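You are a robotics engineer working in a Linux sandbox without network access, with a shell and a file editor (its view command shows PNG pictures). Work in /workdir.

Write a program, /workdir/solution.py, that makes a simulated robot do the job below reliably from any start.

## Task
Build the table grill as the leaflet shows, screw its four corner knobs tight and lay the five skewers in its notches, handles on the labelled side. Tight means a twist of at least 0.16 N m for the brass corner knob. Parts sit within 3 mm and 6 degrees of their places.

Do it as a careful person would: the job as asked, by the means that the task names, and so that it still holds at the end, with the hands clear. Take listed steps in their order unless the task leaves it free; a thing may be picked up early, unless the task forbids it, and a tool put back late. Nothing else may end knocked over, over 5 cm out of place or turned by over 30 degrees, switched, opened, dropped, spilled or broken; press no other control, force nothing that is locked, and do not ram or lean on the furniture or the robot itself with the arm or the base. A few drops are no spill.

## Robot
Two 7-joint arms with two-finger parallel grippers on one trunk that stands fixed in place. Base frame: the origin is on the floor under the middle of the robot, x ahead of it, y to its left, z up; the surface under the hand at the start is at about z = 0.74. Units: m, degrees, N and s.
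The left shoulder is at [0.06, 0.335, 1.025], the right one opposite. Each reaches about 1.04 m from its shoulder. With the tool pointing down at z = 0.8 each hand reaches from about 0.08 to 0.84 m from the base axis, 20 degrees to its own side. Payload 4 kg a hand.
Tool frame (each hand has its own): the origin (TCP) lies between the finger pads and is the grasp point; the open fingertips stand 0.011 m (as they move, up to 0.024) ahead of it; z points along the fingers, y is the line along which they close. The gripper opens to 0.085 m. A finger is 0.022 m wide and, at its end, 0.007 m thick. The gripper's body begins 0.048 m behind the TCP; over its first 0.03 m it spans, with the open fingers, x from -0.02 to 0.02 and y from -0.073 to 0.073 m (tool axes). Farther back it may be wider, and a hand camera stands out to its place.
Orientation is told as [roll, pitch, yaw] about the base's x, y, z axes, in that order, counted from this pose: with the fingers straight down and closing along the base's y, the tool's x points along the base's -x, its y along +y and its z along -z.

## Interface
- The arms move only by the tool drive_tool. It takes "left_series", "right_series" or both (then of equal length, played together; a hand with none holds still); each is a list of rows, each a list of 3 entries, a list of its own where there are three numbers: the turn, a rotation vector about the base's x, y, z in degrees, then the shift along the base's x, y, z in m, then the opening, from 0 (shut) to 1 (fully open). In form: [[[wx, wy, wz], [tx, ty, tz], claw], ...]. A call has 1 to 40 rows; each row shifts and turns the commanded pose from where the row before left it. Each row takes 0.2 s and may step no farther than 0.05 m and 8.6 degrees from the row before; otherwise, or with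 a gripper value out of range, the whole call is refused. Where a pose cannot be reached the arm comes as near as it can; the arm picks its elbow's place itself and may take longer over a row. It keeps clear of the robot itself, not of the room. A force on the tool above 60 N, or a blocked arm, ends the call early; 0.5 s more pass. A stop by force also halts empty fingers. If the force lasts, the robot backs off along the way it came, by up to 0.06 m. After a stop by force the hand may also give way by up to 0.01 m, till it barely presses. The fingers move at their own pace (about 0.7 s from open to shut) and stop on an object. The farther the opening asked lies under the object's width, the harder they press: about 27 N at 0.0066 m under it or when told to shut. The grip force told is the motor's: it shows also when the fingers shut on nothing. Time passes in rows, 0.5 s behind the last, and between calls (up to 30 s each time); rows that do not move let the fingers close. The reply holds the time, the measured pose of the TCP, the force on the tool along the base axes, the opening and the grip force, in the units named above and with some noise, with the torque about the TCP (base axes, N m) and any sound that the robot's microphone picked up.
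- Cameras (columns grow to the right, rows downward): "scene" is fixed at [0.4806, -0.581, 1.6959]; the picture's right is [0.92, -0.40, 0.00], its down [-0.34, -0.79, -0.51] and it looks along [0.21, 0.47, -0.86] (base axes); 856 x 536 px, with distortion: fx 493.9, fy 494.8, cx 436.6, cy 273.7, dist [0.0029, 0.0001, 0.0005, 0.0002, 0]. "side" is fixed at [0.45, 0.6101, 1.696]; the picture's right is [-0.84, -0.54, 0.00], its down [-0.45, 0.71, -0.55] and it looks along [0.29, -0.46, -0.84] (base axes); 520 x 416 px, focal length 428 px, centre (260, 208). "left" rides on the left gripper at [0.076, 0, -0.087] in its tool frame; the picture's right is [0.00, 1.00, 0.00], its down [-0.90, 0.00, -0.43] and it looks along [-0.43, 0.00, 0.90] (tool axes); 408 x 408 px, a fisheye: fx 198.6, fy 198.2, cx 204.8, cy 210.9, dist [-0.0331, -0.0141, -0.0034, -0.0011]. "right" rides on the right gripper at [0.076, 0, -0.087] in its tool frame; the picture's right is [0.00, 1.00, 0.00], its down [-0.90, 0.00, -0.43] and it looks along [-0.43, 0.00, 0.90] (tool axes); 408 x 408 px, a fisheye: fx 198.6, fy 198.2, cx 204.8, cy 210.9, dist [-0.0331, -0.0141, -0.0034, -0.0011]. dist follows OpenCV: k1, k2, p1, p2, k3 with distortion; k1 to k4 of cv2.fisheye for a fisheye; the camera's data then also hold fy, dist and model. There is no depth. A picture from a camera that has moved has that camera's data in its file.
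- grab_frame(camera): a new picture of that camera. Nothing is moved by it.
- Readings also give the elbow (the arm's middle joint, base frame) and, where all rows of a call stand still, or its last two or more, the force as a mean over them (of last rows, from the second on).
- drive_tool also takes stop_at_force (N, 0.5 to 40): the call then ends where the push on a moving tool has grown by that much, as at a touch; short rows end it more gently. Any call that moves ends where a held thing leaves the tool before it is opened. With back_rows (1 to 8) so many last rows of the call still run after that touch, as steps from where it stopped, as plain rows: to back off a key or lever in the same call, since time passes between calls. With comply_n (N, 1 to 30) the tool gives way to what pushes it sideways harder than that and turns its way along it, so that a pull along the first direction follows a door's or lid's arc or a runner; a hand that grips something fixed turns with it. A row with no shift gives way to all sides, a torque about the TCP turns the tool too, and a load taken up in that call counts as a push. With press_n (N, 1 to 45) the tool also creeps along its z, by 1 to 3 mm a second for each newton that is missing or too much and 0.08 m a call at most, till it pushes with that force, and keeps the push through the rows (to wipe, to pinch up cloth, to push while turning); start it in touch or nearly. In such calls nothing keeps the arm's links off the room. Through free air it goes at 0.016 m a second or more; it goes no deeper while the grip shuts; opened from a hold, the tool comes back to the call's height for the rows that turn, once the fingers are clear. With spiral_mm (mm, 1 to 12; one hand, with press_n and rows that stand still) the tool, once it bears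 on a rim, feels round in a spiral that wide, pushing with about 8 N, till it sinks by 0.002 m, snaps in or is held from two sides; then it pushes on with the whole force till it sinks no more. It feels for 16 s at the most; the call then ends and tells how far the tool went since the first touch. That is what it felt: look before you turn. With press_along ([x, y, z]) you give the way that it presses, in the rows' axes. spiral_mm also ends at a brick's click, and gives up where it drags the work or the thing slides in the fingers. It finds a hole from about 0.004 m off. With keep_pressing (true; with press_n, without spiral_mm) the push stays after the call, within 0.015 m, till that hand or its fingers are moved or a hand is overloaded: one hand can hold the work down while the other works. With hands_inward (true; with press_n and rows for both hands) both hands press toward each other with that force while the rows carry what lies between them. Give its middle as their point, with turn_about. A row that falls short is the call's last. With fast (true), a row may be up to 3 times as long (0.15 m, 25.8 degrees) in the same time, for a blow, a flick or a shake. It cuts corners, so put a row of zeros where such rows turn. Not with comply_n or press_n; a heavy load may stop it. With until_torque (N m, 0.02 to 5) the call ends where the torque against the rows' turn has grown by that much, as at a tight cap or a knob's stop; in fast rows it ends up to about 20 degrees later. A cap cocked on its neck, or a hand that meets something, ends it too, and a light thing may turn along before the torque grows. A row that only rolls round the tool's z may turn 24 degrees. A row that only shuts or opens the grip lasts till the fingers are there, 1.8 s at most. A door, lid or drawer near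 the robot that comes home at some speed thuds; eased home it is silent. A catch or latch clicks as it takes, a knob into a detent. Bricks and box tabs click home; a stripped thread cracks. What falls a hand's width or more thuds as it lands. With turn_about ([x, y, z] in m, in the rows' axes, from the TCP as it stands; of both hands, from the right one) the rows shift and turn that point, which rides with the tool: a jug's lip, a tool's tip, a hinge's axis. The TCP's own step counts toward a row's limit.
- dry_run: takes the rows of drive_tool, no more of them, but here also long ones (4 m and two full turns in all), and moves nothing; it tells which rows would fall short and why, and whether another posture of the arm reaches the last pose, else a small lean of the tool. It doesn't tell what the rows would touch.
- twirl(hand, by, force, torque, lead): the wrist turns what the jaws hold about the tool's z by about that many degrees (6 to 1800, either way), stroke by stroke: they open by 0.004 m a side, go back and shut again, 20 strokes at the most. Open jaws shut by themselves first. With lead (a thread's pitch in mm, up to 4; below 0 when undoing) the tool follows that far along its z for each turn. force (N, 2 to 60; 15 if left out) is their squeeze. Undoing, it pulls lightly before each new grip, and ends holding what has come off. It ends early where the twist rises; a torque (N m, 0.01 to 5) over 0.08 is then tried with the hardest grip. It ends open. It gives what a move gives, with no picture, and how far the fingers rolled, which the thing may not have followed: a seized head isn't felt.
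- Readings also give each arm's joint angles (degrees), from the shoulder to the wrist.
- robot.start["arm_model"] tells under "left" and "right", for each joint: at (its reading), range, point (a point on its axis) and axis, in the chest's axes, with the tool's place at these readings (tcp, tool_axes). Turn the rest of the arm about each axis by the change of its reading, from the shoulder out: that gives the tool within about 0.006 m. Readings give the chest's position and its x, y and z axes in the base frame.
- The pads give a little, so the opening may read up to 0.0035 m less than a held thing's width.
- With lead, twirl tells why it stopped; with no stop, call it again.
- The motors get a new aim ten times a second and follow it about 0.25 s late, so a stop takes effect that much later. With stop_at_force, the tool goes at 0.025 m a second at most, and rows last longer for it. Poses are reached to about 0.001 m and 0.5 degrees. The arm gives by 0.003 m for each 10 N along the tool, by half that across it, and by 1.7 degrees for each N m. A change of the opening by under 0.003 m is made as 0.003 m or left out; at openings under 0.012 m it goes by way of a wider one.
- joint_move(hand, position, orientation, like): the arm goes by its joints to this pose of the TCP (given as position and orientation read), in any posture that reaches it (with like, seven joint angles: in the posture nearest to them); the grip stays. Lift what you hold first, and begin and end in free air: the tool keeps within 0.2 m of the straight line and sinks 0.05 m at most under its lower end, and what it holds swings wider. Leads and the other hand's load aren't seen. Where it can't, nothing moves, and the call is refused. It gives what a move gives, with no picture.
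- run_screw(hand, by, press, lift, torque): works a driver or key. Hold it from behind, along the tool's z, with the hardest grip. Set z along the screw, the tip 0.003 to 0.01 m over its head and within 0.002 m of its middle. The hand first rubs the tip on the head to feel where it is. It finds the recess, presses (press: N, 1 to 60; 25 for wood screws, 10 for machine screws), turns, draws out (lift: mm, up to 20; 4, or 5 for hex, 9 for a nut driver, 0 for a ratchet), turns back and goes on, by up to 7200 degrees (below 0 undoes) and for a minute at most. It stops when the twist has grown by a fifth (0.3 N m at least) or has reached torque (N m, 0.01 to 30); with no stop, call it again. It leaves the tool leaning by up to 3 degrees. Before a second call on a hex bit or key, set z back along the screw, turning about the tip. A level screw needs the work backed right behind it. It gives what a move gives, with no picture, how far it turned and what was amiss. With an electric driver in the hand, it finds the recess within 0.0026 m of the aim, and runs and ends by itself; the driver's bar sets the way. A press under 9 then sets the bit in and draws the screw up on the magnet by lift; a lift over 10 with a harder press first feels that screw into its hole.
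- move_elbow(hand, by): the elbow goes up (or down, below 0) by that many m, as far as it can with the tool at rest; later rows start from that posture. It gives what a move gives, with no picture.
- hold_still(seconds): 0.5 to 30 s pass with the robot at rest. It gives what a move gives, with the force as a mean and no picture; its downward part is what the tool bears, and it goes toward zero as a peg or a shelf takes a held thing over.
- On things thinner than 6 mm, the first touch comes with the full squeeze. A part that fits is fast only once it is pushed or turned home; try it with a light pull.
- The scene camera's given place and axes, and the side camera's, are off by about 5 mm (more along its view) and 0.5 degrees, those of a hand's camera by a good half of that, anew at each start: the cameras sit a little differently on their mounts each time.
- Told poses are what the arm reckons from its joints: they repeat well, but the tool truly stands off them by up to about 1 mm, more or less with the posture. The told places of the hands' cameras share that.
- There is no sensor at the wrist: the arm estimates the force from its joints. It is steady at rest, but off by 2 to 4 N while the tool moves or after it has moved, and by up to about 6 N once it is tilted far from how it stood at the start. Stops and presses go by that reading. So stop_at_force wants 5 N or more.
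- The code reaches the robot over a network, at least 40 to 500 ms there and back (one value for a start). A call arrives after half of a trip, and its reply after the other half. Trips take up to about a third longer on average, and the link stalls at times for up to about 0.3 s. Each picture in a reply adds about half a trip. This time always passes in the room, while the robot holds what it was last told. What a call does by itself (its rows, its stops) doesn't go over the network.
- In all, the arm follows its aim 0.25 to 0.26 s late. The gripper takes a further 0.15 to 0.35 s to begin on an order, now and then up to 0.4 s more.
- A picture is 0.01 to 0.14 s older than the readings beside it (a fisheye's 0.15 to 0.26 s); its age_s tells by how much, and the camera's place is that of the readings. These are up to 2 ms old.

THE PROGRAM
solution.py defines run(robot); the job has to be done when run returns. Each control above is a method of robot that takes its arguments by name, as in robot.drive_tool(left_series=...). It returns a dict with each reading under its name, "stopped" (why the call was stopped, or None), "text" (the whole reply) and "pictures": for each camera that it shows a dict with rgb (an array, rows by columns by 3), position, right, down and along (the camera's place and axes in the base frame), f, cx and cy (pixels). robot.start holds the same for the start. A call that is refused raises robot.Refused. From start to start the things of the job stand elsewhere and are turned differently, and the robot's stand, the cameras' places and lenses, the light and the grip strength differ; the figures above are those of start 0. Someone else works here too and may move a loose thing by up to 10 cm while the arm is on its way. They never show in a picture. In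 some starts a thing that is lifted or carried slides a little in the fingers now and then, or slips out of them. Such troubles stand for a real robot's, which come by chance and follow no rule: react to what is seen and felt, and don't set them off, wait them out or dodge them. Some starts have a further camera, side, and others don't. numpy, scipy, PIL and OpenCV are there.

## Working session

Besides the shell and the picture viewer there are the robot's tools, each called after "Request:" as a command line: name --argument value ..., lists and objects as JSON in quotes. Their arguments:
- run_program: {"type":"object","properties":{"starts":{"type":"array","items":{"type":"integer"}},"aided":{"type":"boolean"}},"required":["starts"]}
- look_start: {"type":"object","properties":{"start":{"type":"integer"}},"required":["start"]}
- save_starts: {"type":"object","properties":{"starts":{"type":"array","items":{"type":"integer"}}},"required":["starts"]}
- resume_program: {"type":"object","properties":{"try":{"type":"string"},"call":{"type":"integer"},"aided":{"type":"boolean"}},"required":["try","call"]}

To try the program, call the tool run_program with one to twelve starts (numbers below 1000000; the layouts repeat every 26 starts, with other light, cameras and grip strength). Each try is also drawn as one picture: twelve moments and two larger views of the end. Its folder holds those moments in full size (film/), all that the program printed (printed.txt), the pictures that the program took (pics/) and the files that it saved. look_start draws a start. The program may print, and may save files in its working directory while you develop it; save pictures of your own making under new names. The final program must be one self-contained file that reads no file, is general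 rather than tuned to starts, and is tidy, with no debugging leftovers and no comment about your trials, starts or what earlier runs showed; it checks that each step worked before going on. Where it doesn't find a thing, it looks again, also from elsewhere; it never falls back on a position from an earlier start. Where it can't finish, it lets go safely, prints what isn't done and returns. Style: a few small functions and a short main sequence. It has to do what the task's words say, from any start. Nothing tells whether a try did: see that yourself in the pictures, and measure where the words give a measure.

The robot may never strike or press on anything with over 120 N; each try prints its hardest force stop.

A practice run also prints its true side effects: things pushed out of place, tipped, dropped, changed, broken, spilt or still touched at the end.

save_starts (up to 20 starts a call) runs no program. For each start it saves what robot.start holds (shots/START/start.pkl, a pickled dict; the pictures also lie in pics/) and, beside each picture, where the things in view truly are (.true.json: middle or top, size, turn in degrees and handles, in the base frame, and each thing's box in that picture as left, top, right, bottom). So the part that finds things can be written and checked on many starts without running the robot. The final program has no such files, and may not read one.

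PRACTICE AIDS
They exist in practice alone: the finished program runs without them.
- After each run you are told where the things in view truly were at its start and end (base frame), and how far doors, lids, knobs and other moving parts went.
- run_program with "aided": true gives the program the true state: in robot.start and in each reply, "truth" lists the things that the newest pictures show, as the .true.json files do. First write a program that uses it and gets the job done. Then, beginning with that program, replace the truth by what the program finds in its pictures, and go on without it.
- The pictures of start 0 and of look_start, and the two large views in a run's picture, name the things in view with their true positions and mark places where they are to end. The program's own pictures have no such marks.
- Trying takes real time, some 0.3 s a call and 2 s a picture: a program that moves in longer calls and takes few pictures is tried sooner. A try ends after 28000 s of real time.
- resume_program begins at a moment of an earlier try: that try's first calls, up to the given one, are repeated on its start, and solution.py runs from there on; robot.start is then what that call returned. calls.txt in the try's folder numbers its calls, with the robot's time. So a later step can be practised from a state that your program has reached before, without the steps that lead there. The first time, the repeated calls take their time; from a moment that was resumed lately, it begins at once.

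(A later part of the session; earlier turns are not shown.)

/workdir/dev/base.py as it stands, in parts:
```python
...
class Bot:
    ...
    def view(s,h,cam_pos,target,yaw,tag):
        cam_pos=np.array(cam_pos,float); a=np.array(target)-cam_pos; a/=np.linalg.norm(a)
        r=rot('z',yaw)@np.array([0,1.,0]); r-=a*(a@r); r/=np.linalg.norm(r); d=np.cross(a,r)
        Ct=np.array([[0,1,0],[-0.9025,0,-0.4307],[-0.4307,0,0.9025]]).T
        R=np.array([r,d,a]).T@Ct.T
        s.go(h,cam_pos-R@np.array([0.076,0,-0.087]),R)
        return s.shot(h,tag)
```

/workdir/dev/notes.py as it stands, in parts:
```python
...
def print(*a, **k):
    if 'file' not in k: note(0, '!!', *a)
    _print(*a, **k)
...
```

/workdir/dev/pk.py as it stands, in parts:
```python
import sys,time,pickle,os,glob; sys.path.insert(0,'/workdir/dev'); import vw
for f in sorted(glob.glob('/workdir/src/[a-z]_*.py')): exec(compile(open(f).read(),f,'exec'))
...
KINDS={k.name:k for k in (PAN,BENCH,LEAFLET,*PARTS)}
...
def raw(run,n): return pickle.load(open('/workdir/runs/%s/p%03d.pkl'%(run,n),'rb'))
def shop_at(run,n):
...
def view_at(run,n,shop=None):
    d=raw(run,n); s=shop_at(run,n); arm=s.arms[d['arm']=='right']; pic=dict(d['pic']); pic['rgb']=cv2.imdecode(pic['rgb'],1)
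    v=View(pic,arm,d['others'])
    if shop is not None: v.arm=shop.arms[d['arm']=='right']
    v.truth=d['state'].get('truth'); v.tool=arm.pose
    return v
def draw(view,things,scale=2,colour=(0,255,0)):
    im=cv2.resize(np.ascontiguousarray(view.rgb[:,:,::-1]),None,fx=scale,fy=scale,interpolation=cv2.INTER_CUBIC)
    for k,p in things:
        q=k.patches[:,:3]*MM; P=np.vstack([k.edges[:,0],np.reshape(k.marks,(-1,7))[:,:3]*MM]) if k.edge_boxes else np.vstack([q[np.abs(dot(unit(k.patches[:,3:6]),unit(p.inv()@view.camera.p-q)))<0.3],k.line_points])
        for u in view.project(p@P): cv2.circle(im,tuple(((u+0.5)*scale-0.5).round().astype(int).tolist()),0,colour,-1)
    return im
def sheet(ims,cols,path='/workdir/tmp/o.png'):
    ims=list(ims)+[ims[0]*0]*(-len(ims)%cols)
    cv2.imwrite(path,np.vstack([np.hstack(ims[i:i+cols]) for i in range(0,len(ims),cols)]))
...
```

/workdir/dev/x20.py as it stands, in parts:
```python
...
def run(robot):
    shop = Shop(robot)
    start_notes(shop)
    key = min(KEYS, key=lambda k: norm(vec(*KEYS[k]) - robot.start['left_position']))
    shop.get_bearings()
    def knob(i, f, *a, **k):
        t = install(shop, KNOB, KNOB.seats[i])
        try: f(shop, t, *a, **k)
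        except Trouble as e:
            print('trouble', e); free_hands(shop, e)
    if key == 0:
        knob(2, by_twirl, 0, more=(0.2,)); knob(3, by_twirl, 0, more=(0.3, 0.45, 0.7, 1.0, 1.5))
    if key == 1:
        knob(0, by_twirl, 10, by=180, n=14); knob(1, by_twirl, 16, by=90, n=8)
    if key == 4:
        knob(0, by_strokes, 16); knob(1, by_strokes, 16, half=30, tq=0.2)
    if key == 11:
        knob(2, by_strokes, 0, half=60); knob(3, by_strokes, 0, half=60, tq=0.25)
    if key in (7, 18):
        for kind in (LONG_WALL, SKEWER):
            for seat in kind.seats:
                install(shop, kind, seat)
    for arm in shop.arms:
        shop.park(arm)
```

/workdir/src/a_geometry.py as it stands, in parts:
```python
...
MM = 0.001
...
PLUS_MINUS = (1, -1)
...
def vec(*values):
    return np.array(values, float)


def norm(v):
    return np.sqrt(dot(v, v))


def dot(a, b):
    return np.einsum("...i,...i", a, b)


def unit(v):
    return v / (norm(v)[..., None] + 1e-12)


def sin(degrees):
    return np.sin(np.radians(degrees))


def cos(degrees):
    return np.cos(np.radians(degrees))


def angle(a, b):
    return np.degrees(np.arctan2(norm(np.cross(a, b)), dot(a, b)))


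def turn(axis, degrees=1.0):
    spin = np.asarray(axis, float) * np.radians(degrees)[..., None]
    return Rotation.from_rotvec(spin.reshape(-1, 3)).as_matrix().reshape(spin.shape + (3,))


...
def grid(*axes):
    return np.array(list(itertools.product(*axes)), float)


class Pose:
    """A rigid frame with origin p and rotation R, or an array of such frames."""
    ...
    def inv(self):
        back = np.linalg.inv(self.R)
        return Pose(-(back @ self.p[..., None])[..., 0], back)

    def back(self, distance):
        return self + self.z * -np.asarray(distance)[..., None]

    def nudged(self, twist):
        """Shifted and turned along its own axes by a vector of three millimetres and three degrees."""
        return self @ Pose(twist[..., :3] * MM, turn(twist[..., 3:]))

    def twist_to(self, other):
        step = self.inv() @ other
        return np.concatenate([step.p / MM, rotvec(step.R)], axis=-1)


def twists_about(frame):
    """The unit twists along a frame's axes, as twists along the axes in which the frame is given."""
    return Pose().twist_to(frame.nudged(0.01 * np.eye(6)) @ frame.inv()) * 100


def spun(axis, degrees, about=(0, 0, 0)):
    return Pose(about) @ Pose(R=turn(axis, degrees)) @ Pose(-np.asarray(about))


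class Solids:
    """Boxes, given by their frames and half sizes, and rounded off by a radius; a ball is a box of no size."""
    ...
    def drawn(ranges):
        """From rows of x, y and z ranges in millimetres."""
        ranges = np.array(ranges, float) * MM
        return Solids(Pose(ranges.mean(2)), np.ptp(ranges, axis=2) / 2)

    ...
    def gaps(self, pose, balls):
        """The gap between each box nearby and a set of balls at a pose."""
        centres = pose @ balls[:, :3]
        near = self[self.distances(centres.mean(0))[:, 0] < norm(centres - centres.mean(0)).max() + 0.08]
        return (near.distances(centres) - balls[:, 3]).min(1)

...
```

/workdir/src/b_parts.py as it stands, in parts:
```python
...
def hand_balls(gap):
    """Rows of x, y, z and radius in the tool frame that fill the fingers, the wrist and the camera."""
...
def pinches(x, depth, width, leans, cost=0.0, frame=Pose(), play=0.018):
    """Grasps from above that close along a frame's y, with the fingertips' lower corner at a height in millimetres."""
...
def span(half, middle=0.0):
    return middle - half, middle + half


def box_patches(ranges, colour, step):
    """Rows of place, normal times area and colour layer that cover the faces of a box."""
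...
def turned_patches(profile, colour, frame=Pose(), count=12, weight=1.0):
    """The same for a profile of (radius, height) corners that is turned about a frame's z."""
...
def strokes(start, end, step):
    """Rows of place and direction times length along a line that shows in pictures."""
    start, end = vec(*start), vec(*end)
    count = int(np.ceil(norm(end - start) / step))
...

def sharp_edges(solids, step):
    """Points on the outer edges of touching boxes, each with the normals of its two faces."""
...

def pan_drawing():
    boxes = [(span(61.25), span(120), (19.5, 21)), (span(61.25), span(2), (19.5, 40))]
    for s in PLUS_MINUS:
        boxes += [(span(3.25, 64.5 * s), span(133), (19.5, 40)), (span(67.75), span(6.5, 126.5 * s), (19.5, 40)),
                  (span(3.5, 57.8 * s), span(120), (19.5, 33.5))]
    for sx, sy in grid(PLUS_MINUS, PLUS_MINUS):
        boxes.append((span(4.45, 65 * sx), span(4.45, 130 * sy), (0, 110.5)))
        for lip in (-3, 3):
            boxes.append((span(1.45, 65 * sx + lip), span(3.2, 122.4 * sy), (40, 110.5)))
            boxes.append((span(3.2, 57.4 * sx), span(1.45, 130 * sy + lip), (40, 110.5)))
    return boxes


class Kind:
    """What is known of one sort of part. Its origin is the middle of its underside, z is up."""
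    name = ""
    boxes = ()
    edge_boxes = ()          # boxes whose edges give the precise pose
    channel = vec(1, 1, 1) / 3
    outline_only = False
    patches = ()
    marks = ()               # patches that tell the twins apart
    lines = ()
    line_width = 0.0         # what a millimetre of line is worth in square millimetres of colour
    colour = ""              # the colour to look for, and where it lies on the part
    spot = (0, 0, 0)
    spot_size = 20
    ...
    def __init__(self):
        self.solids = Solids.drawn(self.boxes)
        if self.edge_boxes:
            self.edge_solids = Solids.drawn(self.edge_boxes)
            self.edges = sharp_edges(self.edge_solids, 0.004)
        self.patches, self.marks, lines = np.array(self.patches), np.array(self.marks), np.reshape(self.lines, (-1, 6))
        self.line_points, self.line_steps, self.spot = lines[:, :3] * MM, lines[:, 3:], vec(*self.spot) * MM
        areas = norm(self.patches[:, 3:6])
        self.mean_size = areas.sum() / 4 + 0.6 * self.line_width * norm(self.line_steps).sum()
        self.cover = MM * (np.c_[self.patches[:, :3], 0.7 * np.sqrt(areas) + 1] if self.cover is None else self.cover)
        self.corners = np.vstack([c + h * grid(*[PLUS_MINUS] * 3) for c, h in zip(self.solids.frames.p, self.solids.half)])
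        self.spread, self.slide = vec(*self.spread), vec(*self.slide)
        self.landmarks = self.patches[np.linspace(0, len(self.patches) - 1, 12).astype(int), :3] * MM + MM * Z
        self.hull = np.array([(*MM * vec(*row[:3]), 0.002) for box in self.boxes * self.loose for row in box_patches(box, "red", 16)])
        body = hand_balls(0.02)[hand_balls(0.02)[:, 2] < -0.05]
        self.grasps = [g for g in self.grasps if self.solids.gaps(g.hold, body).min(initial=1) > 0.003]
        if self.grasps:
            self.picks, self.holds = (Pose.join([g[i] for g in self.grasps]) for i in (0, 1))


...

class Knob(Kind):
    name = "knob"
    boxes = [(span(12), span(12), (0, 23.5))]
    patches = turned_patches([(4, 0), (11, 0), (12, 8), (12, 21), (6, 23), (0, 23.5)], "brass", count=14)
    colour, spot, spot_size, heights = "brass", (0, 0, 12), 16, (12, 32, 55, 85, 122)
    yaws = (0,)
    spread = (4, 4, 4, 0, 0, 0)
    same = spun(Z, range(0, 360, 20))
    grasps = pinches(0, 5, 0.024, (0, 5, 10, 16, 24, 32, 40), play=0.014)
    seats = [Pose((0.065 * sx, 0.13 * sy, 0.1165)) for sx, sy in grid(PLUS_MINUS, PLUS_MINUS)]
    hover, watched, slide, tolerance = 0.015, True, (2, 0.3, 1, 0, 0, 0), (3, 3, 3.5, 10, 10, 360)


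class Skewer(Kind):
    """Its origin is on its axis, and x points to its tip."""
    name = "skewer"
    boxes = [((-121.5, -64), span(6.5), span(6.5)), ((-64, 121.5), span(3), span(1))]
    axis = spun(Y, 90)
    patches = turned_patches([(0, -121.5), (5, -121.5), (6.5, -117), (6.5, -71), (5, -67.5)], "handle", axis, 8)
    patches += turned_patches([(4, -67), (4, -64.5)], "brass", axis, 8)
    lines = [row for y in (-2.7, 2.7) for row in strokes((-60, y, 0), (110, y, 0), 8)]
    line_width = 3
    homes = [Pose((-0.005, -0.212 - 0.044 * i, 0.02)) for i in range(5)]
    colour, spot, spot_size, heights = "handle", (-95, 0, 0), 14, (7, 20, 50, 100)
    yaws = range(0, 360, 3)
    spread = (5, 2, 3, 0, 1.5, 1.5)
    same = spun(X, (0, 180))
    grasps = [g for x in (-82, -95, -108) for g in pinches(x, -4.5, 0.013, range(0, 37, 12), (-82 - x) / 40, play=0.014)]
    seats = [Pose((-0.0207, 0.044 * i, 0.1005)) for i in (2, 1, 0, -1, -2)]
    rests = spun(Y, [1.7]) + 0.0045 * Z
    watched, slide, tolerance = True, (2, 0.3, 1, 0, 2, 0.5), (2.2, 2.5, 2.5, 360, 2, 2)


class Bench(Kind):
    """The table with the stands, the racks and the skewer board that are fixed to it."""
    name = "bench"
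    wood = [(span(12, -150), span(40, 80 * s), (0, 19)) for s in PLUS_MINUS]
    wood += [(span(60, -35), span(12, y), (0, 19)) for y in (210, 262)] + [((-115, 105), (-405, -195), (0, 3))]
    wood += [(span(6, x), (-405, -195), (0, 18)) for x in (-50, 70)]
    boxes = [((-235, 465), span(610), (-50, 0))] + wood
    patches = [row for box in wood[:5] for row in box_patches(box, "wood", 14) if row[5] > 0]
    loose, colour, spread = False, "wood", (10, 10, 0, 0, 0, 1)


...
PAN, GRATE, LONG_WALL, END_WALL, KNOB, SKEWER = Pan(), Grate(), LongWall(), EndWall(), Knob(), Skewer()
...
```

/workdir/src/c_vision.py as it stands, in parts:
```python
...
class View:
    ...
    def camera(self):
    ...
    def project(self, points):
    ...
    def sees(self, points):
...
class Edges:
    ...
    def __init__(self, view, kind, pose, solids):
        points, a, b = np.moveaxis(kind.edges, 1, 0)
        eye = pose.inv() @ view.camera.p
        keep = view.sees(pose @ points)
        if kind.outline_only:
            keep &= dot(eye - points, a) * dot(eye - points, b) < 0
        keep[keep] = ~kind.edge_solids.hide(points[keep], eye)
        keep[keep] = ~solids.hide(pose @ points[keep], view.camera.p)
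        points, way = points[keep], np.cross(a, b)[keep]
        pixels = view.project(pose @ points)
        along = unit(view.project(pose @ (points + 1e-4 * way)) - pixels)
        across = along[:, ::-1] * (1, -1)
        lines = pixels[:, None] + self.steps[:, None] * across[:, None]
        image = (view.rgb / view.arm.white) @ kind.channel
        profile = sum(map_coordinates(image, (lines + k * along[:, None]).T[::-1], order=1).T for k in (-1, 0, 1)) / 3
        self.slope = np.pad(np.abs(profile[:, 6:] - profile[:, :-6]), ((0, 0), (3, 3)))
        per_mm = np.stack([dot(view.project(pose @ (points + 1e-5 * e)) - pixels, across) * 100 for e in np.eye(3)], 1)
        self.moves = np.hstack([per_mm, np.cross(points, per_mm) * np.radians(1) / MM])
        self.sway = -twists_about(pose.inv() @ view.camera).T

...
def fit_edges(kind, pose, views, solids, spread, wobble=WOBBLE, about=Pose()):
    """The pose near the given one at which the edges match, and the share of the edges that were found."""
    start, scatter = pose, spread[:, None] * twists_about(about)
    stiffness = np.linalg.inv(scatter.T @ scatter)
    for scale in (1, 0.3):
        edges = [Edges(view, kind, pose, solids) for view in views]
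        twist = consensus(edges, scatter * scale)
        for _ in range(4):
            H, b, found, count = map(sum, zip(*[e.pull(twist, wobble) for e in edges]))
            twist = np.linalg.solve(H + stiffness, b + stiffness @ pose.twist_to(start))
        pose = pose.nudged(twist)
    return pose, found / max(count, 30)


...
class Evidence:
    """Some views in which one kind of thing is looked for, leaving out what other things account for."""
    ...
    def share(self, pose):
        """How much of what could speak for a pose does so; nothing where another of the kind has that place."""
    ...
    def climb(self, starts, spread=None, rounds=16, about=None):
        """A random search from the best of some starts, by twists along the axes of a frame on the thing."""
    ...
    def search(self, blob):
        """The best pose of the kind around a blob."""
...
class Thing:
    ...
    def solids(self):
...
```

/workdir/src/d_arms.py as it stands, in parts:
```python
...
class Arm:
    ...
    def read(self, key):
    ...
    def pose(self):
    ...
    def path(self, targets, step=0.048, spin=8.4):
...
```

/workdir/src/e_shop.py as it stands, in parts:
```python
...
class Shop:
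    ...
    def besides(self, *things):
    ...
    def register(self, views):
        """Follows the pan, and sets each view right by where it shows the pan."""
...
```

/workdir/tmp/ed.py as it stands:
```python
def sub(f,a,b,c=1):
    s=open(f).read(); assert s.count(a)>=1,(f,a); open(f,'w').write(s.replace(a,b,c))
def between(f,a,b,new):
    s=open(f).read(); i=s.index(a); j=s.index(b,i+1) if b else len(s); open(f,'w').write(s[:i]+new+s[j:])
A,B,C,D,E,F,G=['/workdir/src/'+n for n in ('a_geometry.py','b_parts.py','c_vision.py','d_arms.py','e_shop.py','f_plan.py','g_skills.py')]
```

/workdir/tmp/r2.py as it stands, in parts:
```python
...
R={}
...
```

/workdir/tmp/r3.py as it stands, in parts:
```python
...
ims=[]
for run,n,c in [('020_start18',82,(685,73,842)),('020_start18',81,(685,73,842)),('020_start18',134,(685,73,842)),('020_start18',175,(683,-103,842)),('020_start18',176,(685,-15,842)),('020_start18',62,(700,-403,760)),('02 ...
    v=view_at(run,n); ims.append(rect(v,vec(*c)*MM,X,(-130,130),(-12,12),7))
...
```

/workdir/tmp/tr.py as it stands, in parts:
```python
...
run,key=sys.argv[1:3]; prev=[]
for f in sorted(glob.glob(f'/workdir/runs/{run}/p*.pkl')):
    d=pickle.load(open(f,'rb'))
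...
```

View /workdir/tmp/o.png

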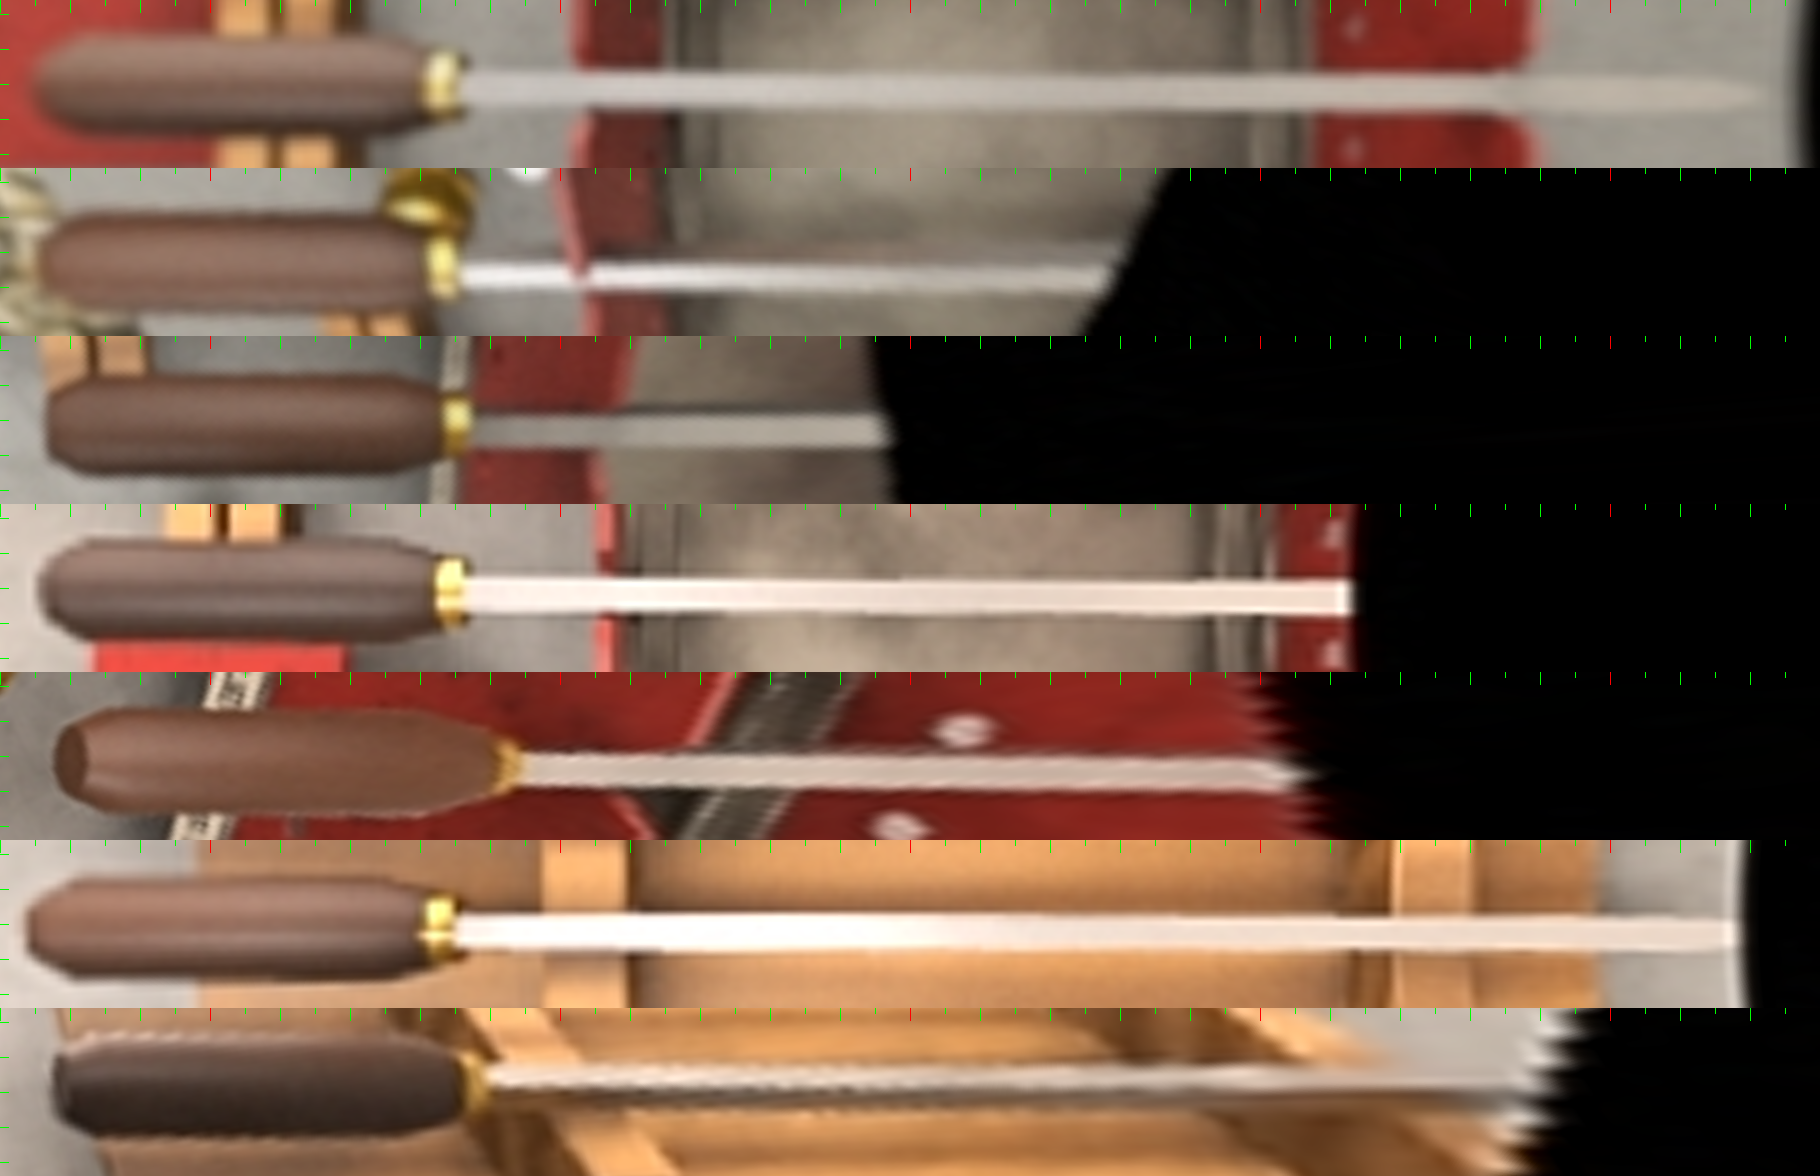

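```bash
cd /workdir && cat > tmp/r4.py <<'E'
import sys; sys.path.insert(0,'/workdir/dev')
from pk import *
C=[]
for run in ['020_start0','020_start1','020_start11','019_start18','019_start19','019_start1']:
    for f in sorted(glob.glob(f'/workdir/runs/{run}/p*.pkl'))[20:]:
        n=int(f[-7:-4]); d=raw(run,n); cam=vec(*d['pic']['position']); al=vec(*d['pic']['along'])
        for t in d['state'].get('truth') or []:
            if 'knob' in t['name']:
                c=vec(*t['centre']); dist=norm(c-cam); dip=angle(cam-c,Z)
                if dist<0.2 and angle(c-cam,al)<48: C.append((90-dip,dist,run,n,c,t['tilt']))
C.sort(key=lambda r:r[0]+r[1]*300); pickle.dump(C,open('/workdir/tmp/knobviews.pkl','wb')); print(len(C),[ (r[2],r[3],r[5]) for r in C if r[5]>20])
ims=[]
for dip,dist,run,n,c,tilt in C[:12]+[r for r in C if r[5]>20][:6]:
    v=view_at(run,n); s=unit(v.camera.p-c); w=unit(np.cross(Z,s)); up=np.cross(s,w); k=8; us=np.arange(-20,20,1/k)
    P=c+MM*(us[None,:,None]*w-us[:,None,None]*up); u=v.project(P.reshape(-1,3)).reshape(len(us),len(us),2).astype(np.float32)
    im=cv2.remap(np.ascontiguousarray(v.rgb[:,:,::-1]),u[...,0],u[...,1],cv2.INTER_CUBIC)
    for t in range(0,320,40): cv2.line(im,(t,0),(t,8),(0,255,0)); cv2.line(im,(0,t),(8,t),(0,255,0))
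    cv2.putText(im,'%.0f'%dip,(10,310),0,0.6,(255,255,255),1); ims.append(im)
sheet(ims,6)
E
python3 tmp/r4.py
```

```text
204 [('019_start18', 133, 179), ('019_start18', 132, 180), ('019_start18', 131, 180), ('019_start18', 162, 94), ('019_start18', 161, 94), ('019_start18', 160, 93), ('019_start18', 158, 90), ('019_start18', 155, 90), ('019_start18', 185, 163), ('019_start18', 188, 163), ('019_start18', 182, 163), ('019_start18', 191, 163), ('019_start18', 192, 163), ('019_start18', 186, 163), ('019_start18', 183, 163), ('019_start18', 189, 163), ('019_start18', 137, 90), ('019_start18', 180, 163), ('019_start18', 166, 163), ('019_start18', 157, 90), ('019_start18', 190, 163), ('019_start18', 130, 180), ('019_start18', 159, 90), ('019_start18', 187, 163), ('019_start18', 181, 163), ('019_start18', 156, 90), ('019_start18', 154, 90), ('019_start18', 184, 163), ('019_start18', 178, 163)]
```

View /workdir/tmp/o.png

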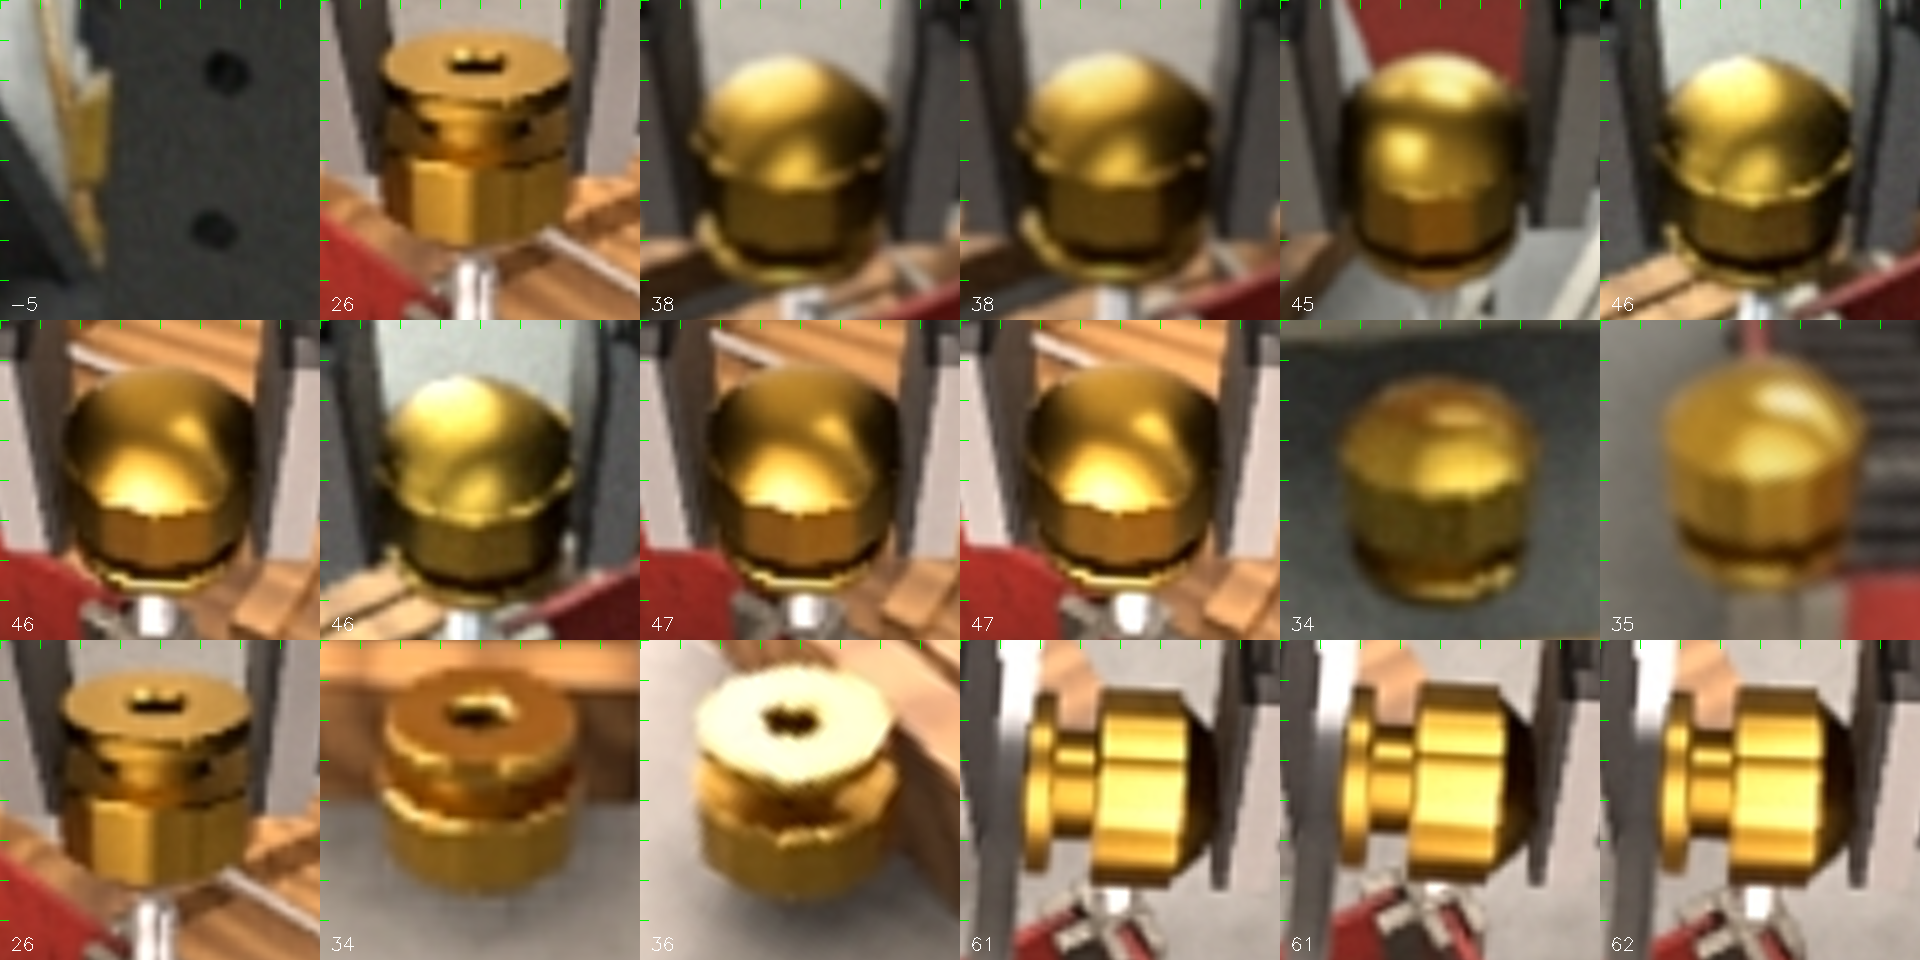

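```bash
cd /workdir && cat > tmp/r5.py <<'E'
import sys; sys.path.insert(0,'/workdir/dev')
from pk import *
shop=shop_at('020_start18',140); arm=shop.arms[0]
th=min(shop.things,key=lambda t:norm(t.middle-vec(.81,.141,.747)))
for t in shop.things:
    if t.seat: t.seat=shop.pan.pose.inv()@t.pose
print(arm.pose.p,arm.pose.z,arm.pose.x,arm.read('joint angles'),arm.read('elbow'))
tool=arm.pose.back(-0.055); first=min(shop.things,key=lambda t:norm(t.pose.p-vec(.684,.072,.842)))
for tag,p in [('pre',arm.pose),('mid',tool.back(.025)),('at',tool),('up15',tool+0.015*Z),('up30',tool+0.03*Z)]:
    print(tag,'%.1f'%(1000*first.solids.gaps(p,hand_balls(0.027)).min(initial=1)))
E
python3 tmp/r5.py; grep " p14[01] " runs/020_start18/log.txt | cut -c1-200; awk '$0 ~ / (70[0-9]|71[0-9]|72[0-6])\./' runs/020_start18/calls.txt | cut -c1-200 | head -30
```

```text
[0.8 0.2 0.8] [ 0.1 -0.6 -0.8] [ 0.2 -0.8  0.6] [-4.4, 74.5, -9.1, 29.2, -27.1, 73.1, 88.8] [0.4631, 0.3661, 1.1391]
pre 91.5
mid 85.2
at 63.6
up15 73.6
up30 69.1
 701 c 69 p140   refined 0.91 0.67 0.00 skewer [826.  49. 746.] err [-0.2 -0.5  0.5] yaw -0.3 tilt 1.2/2.0
 710 c 69 p140   gap 0.0148 short [-0.8 -0.   0.7 -0.3  0.2  0.2]
 712 c 69 p140     travel left 6 1 -0.027 -0.002
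 716 c 69 p140   elbow left [0.1021, -0.03, 1.2379]
 720 c 69 p140     travel right 1 0 0.020 0.050
454 701.1 s drive_tool
455 701.3 s grab_frame
456 703.3 s drive_tool
457 704.4 s drive_tool
458 705.5 s drive_tool
459 708.0 s drive_tool
460 709.5 s drive_tool
461 711.6 s drive_tool
462 715.9 s drive_tool
463 719.9 s move_elbow
464 723.0 s drive_tool
465 724.2 s drive_tool
466 725.3 s drive_tool
467 726.4 s drive_tool
468 726.6 s grab_frame
469 726.9 s grab_frame
```

```bash
cd /workdir && cat > tmp/e21.py <<'E'
from ed import *
sub(B,'''def pan_drawing():''','''def turned_edges(profile, frame=Pose(), count=16):
    """The same for a turned profile, taken as a body of flat facets."""
    corners, facet = np.array([(r, 0, z) for r, z in profile]) * MM, turn(Z, 180 / count)
    normals, rows = unit(np.cross(Y, np.diff(corners, axis=0))), []
    for start, end, normal in zip(corners, corners[1:], normals):
        rows += [(p, facet @ normal, normal @ facet) for p in np.linspace(start, end, int(norm(end - start) / 0.003) + 2)[1:-1]]
    rows += zip(corners[1:], normals, normals[1:])
    rows = np.vstack([np.array(rows) @ (frame.R @ R).T for R in turn(Z, np.arange(count) * 360 / count)])
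    return rows + (frame.p, 0 * X, 0 * X)


def disc(radius, heights):
    """Boxes that nearly fill a disc."""
    return [(span(radius * cos(a)), span(radius * sin(a)), heights) for a in (20, 45, 70)]


def pan_drawing():''')
sub(B,'''    edge_boxes = ()          # boxes whose edges give the precise pose
''','''    edge_boxes = ()          # its finer shape
    edges = None             # what gives the precise pose, if not the edges of those boxes
''')
sub(B,'''            self.edges = sharp_edges(self.edge_solids, 0.004)
''','''            self.edges = sharp_edges(self.edge_solids, 0.004) if self.edges is None else self.edges
''')
between(B,'        self.landmarks =','        body = ','''        self.hull = np.array([(*MM * vec(*row[:3]), 0.002) for box in self.boxes * self.loose for row in box_patches(box, "red", 16)])
        self.landmarks = self.hull[::1 + len(self.hull) // 16, :3] + MM * Z if self.loose else None
''')
between(B,'class Knob(Kind):','class Bench(Kind):','''class Knob(Kind):
    name = "knob"
    boxes = [(span(12), span(12), (0, 23.5))]
    edge_boxes = disc(10.7, (0.2, 2.8)) + disc(6, (2.8, 8.7)) + disc(11.6, (8.7, 19)) + disc(7, (19, 21.5))
    edges = turned_edges([(3.3, 2), (3.3, 0), (11, 0), (11, 3), (6.5, 3), (6.5, 8.5), (12, 8.5), (12, 19), (8, 21.7), (3, 23.3), (0, 23.5)], count=24)
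    channel = vec(0, 1, -1)
    patches = turned_patches([(4, 0), (11, 0), (12, 8.5), (12, 19), (8, 21.7), (0, 23.5)], "brass", count=14)
    colour, spot, spot_size, heights = "brass", (0, 0, 11.75), 16, (12, 32, 55, 85, 122)
    yaws = (0,)
    spread = (4, 4, 4, 0, 0, 0)
    same = spun(Z, range(0, 360, 20))
    grasps = pinches(0, 5, 0.024, (0, 5, 10, 16, 24, 32, 40), play=0.014)
    seats = [Pose((0.065 * sx, 0.13 * sy, 0.1165)) for sx, sy in grid(PLUS_MINUS, PLUS_MINUS)]
    hover, watched, slide, tolerance = 0.015, True, (2, 0.3, 1, 0, 0, 0), (3, 3, 3.5, 10, 10, 360)


class Skewer(Kind):
    """Its origin is on its axis, and x points to its tip."""
    name = "skewer"
    boxes = [((-121.5, -64), span(7.3), span(7.3)), ((-64, 121.5), span(2.5), span(2.5))]
    axis, handle = spun(Y, 90), [(0, -121.5), (4.5, -121.5), (7.3, -116), (7.3, -77), (5, -68.5)]
    edge_boxes = [((-64.5, 110), span(2.5), span(2.5)), ((-116, -72), span(4.8), span(4.8))]
    edges = np.vstack([sharp_edges(Solids.drawn(edge_boxes[:1]), 0.005), turned_edges(handle + [(4.5, -68), (4.5, -64.5), (2.5, -64.5)], axis)])
    patches = turned_patches(handle, "handle", axis, 10) + turned_patches([(4.5, -68), (4.5, -64.5)], "brass", axis, 10)
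    lines = [row for y in (-2.7, 2.7) for row in strokes((-60, y, 0), (110, y, 0), 8)]
    line_width = 3
    homes = [Pose((-0.005, -0.212 - 0.044 * i, 0.02)) for i in range(5)]
    colour, spot, spot_size, heights = "handle", (-95, 0, 0), 14, (7, 20, 50, 100)
    yaws = range(0, 360, 3)
    spread = (5, 3, 3, 0, 1.5, 1.5)
    same = spun(X, (0, 180))
    grasps = [g for x in (-90, -104) for g in pinches(x, -4.5, 0.0148, range(0, 37, 12), (-90 - x) / 40, play=0.014)]
    seats = [Pose((-0.0207, 0.044 * i, 0.102)) for i in (2, 1, 0, -1, -2)]
    rests = spun(Y, [1.7]) + 0.0047 * Z
    watched, slide, tolerance = True, (2, 0.3, 1, 0, 1, 0.7), (2.2, 3, 4, 360, 3, 2)


''')
sub(C,'''        keep = view.sees(pose @ points)
        if kind.outline_only:
            keep &= dot(eye - points, a) * dot(eye - points, b) < 0
''','''        faces_a, faces_b = dot(eye - points, a) > 0, dot(eye - points, b) > 0
        keep = view.sees(pose @ points) & ((faces_a != faces_b) | (faces_a & (dot(a, b) < 0.7) & (not kind.outline_only)))
''')
sub(C,'way = points[keep], np.cross(a, b)[keep]','way = points[keep], unit(np.cross(a, b)[keep])')
sub(C,'start, scatter = pose, spread[:, None] * twists_about(about)','start, scatter = pose, (spread[:, None] + 0.01) * twists_about(about)')
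E
cd tmp && python3 e21.py && cd .. && cat > tmp/r6.py <<'E'
import sys; sys.path.insert(0,'/workdir/dev')
from pk import *
import re
kind=KINDS[sys.argv[1]]; R={}; ims=[]
for log in sorted(glob.glob('/workdir/runs/%s_*/log.txt'%sys.argv[2])):
    run=log.split('/')[-2]; L=[l for l in open(log) if 'travel' not in l]; last=-9
    for i,l in enumerate(L):
        m=re.search(r'p(\d+) +(refined[-0-9. ]+|held )%s \[ *(\S+) +(\S+) +(\S+)\]'%kind.name,l)
        if not m: continue
        n=int(m[1]); shop=shop_at(run,n); c=vec(*map(float,m.groups()[2:]))*MM
        if run=='020_start7' and n>108: continue
        cat='held' if m[2]=='held ' else 'close' if n==last+1 else 'seat' if c[2]>0.83 else 'first'; last=n
        ns={'held':(n-1,n) if run>'020' else [n],'close':range(n-2,n+1)}.get(cat,(n-1,n))
        views=[view_at(run,k,shop) for k in ns]; truth=views[-1].truth+views[0].truth
        if cat in('held','seat'): shop.register(views)
        thing=min((t for t in shop.things if t.kind is kind),key=lambda t:norm(t.pose.p-c))
        tr=min((t for t in truth if kind.name in t['name']),key=lambda t:norm(t['centre']-c))
        if kind is KNOB:
            if tr['tilt']>20: continue
            T=Pose(vec(*tr['centre'])-0.01175*Z)
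        else:
            if tr['tilt']>2: continue
            T=min([Pose(tr['centre'],turn(Z,tr['yaw']+90+k)@turn(Y,tr['tilt']*(cat!='held'))) for k in (0,180)],key=lambda p:angle(p.x,thing.pose.x))
        start=T.nudged(vec(2,-1,1,0,0,0) if kind is KNOB else vec(2,-1,1,0,0.5,-0.5))
        ev=Evidence(kind,views,shop.besides(thing)); ab=Pose(kind.spot)
        p1=ev.climb(start[None],0.5*kind.spread)
        p2,e2=fit_edges(kind,p1,views,ev.solids,kind.spread/2,about=ab); p3,e3=fit_edges(kind,start,views,ev.solids,kind.spread/2,about=ab)
        m=lambda p,e:e+0.5*ev.share(p)
        p4=p2 if m(p2,e2)>m(p3,e3)+0.03 else p3
        for k,(p,e) in enumerate([(p1,0),(p2,e2),(p3,e3),(p4,max(e2,e3))]): R.setdefault((cat,k),[]).append(np.r_[T.twist_to(p)[[0,1,2,4,5]],e])
        if len(ims)<6 and i%5==0: ims.append(draw(views[-1],[(kind,p4)],2))
np.set_printoptions(precision=1)
for k in sorted(R): a=np.array(R[k]); print(k,len(a),'mean',a.mean(0)[:5],'sd',a.std(0)[:5],'max',np.abs(a).max(0)[:5],'e %.2f min %.2f'%(a[:,5].mean(),a[:,5].min()))
sheet(ims,3)
E
python3 tmp/r6.py skewer 020 & python3 tmp/r6.py knob '0[12][90]' > tmp/k.txt; wait; cat tmp/k.txt
```

```text
('close', 0) 16 mean [ 0.3 -0.4  0.7  0.3 -0.1] sd [1.  0.5 2.  1.  0.2] max [2.7 1.2 3.4 2.4 0.5] e 0.00 min 0.00
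('close', 1) 16 mean [-0.4 -0.5  1.2  0.  -0.1] sd [1.3 0.5 0.9 0.4 0.2] max [3.5 1.3 2.9 0.9 0.3] e 0.72 min 0.62
('close', 2) 16 mean [-0.2 -0.5  1.3  0.1 -0.1] sd [1.2 0.5 0.9 0.3 0.1] max [3.2 1.3 2.9 0.6 0.3] e 0.71 min 0.62
('close', 3) 16 mean [-0.2 -0.5  1.2  0.1 -0.1] sd [1.2 0.5 0.9 0.3 0.1] max [3.2 1.3 2.9 0.8 0.3] e 0.72 min 0.62
('first', 0) 11 mean [ 0.7 -0.8  0.2  0.6 -0.4] sd [0.9 1.6 2.4 1.3 0.6] max [2.7 3.3 4.5 2.5 1.4] e 0.00 min 0.00
('first', 1) 11 mean [ 0.1 -0.2  0.9  0.1 -0.1] sd [1.1 0.6 1.3 0.7 0.3] max [2.2 1.3 2.6 1.9 0.7] e 0.70 min 0.61
('first', 2) 11 mean [ 0.1 -0.2  1.3  0.1 -0.1] sd [1.  0.5 0.8 0.3 0.1] max [1.7 1.1 2.4 0.6 0.3] e 0.70 min 0.68
('first', 3) 11 mean [ 0.1 -0.2  1.3  0.  -0.1] sd [1.  0.5 0.8 0.3 0.1] max [1.7 1.1 2.2 0.8 0.3] e 0.71 min 0.68
('held', 0) 25 mean [ 0.4 -0.9 -0.5  1.  -0.1] sd [1.  0.4 2.1 1.1 0.3] max [2.2 1.6 4.6 3.1 0.8] e 0.00 min 0.00
('held', 1) 25 mean [-0.2 -0.8  0.6  0.3 -0.1] sd [0.9 0.5 0.5 1.1 0.3] max [2.3 1.6 1.9 2.8 0.6] e 0.71 min 0.63
('held', 2) 25 mean [ 0.1 -0.7  0.9  0.4 -0.1] sd [0.8 0.5 0.8 0.8 0.2] max [2.3 1.5 3.2 2.3 0.6] e 0.68 min 0.56
('held', 3) 25 mean [-0.  -0.8  0.7  0.2 -0.1] sd [0.8 0.5 0.6 1.1 0.2] max [2.3 1.5 2.8 2.8 0.6] e 0.71 min 0.64
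('seat', 0) 19 mean [-0.4 -1.3  0.8  0.3 -0.3] sd [1.  1.1 1.6 0.7 0.6] max [1.9 3.9 3.7 2.5 2.2] e 0.00 min 0.00
('seat', 1) 19 mean [-0.8 -0.9  1.2  0.1 -0.1] sd [1.  0.6 0.6 0.2 0.3] max [3.  2.  2.4 0.5 0.5] e 0.67 min 0.59
('seat', 2) 19 mean [-0.6 -0.8  1.4  0.2 -0.1] sd [0.8 0.6 0.5 0.1 0.3] max [2.6 1.9 2.4 0.4 0.4] e 0.66 min 0.60
('seat', 3) 19 mean [-0.6 -0.9  1.3  0.2 -0.1] sd [0.8 0.5 0.5 0.1 0.3] max [2.6 1.9 2.4 0.4 0.4] e 0.67 min 0.60
('close', 0) 23 mean [-0.6 -0.1  0.2  0.   0. ] sd [0.5 0.6 0.9 0.  0. ] max [1.7 1.1 3.1 0.  0. ] e 0.00 min 0.00
('close', 1) 23 mean [-0.4 -0.1 -1.2  0.   0. ] sd [0.5 0.4 0.8 0.  0. ] max [1.6 0.8 2.5 0.  0. ] e 0.58 min 0.42
('close', 2) 23 mean [-0.3 -0.1 -1.1  0.   0. ] sd [0.5 0.4 0.7 0.  0. ] max [1.5 0.8 2.4 0.  0. ] e 0.58 min 0.43
('close', 3) 23 mean [-0.3 -0.1 -1.1  0.   0. ] sd [0.5 0.4 0.7 0.  0. ] max [1.5 0.8 2.4 0.  0. ] e 0.59 min 0.43
('first', 0) 21 mean [-0.5 -0.   0.   0.   0. ] sd [0.6 0.7 0.5 0.  0. ] max [2.  1.6 1.9 0.  0. ] e 0.00 min 0.00
('first', 1) 21 mean [-0.4 -0.  -1.4  0.   0. ] sd [0.5 0.5 0.8 0.  0. ] max [1.5 1.  2.7 0.  0. ] e 0.56 min 0.48
('first', 2) 21 mean [-0.2 -0.1 -1.2  0.   0. ] sd [0.5 0.4 0.8 0.  0. ] max [1.4 0.8 2.6 0.  0. ] e 0.55 min 0.47
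('first', 3) 21 mean [-0.3 -0.1 -1.2  0.   0. ] sd [0.5 0.4 0.8 0.  0. ] max [1.4 0.8 2.6 0.  0. ] e 0.56 min 0.48
('held', 0) 43 mean [-0.1 -0.5  1.4  0.   0. ] sd [1.2 1.2 2.6 0.  0. ] max [2.4 3.2 7.1 0.  0. ] e 0.00 min 0.00
('held', 1) 43 mean [-0.2 -0.7  1.1  0.   0. ] sd [1.  1.2 2.1 0.  0. ] max [2.6 3.4 5.6 0.  0. ] e 0.40 min 0.23
('held', 2) 43 mean [ 0.1 -0.6  0.9 -0.  -0. ] sd [0.6 0.8 0.8 0.  0. ] max [1.4 2.6 2.2 0.  0. ] e 0.40 min 0.27
('held', 3) 43 mean [-0.1 -0.6  0.9 -0.  -0. ] sd [0.7 0.9 0.8 0.  0. ] max [2.2 3.2 2.6 0.  0. ] e 0.42 min 0.28
('seat', 0) 19 mean [-0.3 -0.4  0.6  0.   0. ] sd [0.5 0.9 0.9 0.  0. ] max [1.8 2.  2.9 0.  0. ] e 0.00 min 0.00
('seat', 1) 19 mean [-0.5 -0.6 -0.3  0.  -0. ] sd [0.3 0.8 0.7 0.  0. ] max [1.3 2.  1.6 0.  0. ] e 0.50 min 0.35
('seat', 2) 19 mean [-0.4 -0.6 -0.2 -0.  -0. ] sd [0.3 0.7 0.5 0.  0. ] max [1.1 1.7 1.  0.  0. ] e 0.50 min 0.35
('seat', 3) 19 mean [-0.4 -0.6 -0.2 -0.  -0. ] sd [0.3 0.7 0.5 0.  0. ] max [1.1 1.7 1.  0.  0. ] e 0.51 min 0.35
```

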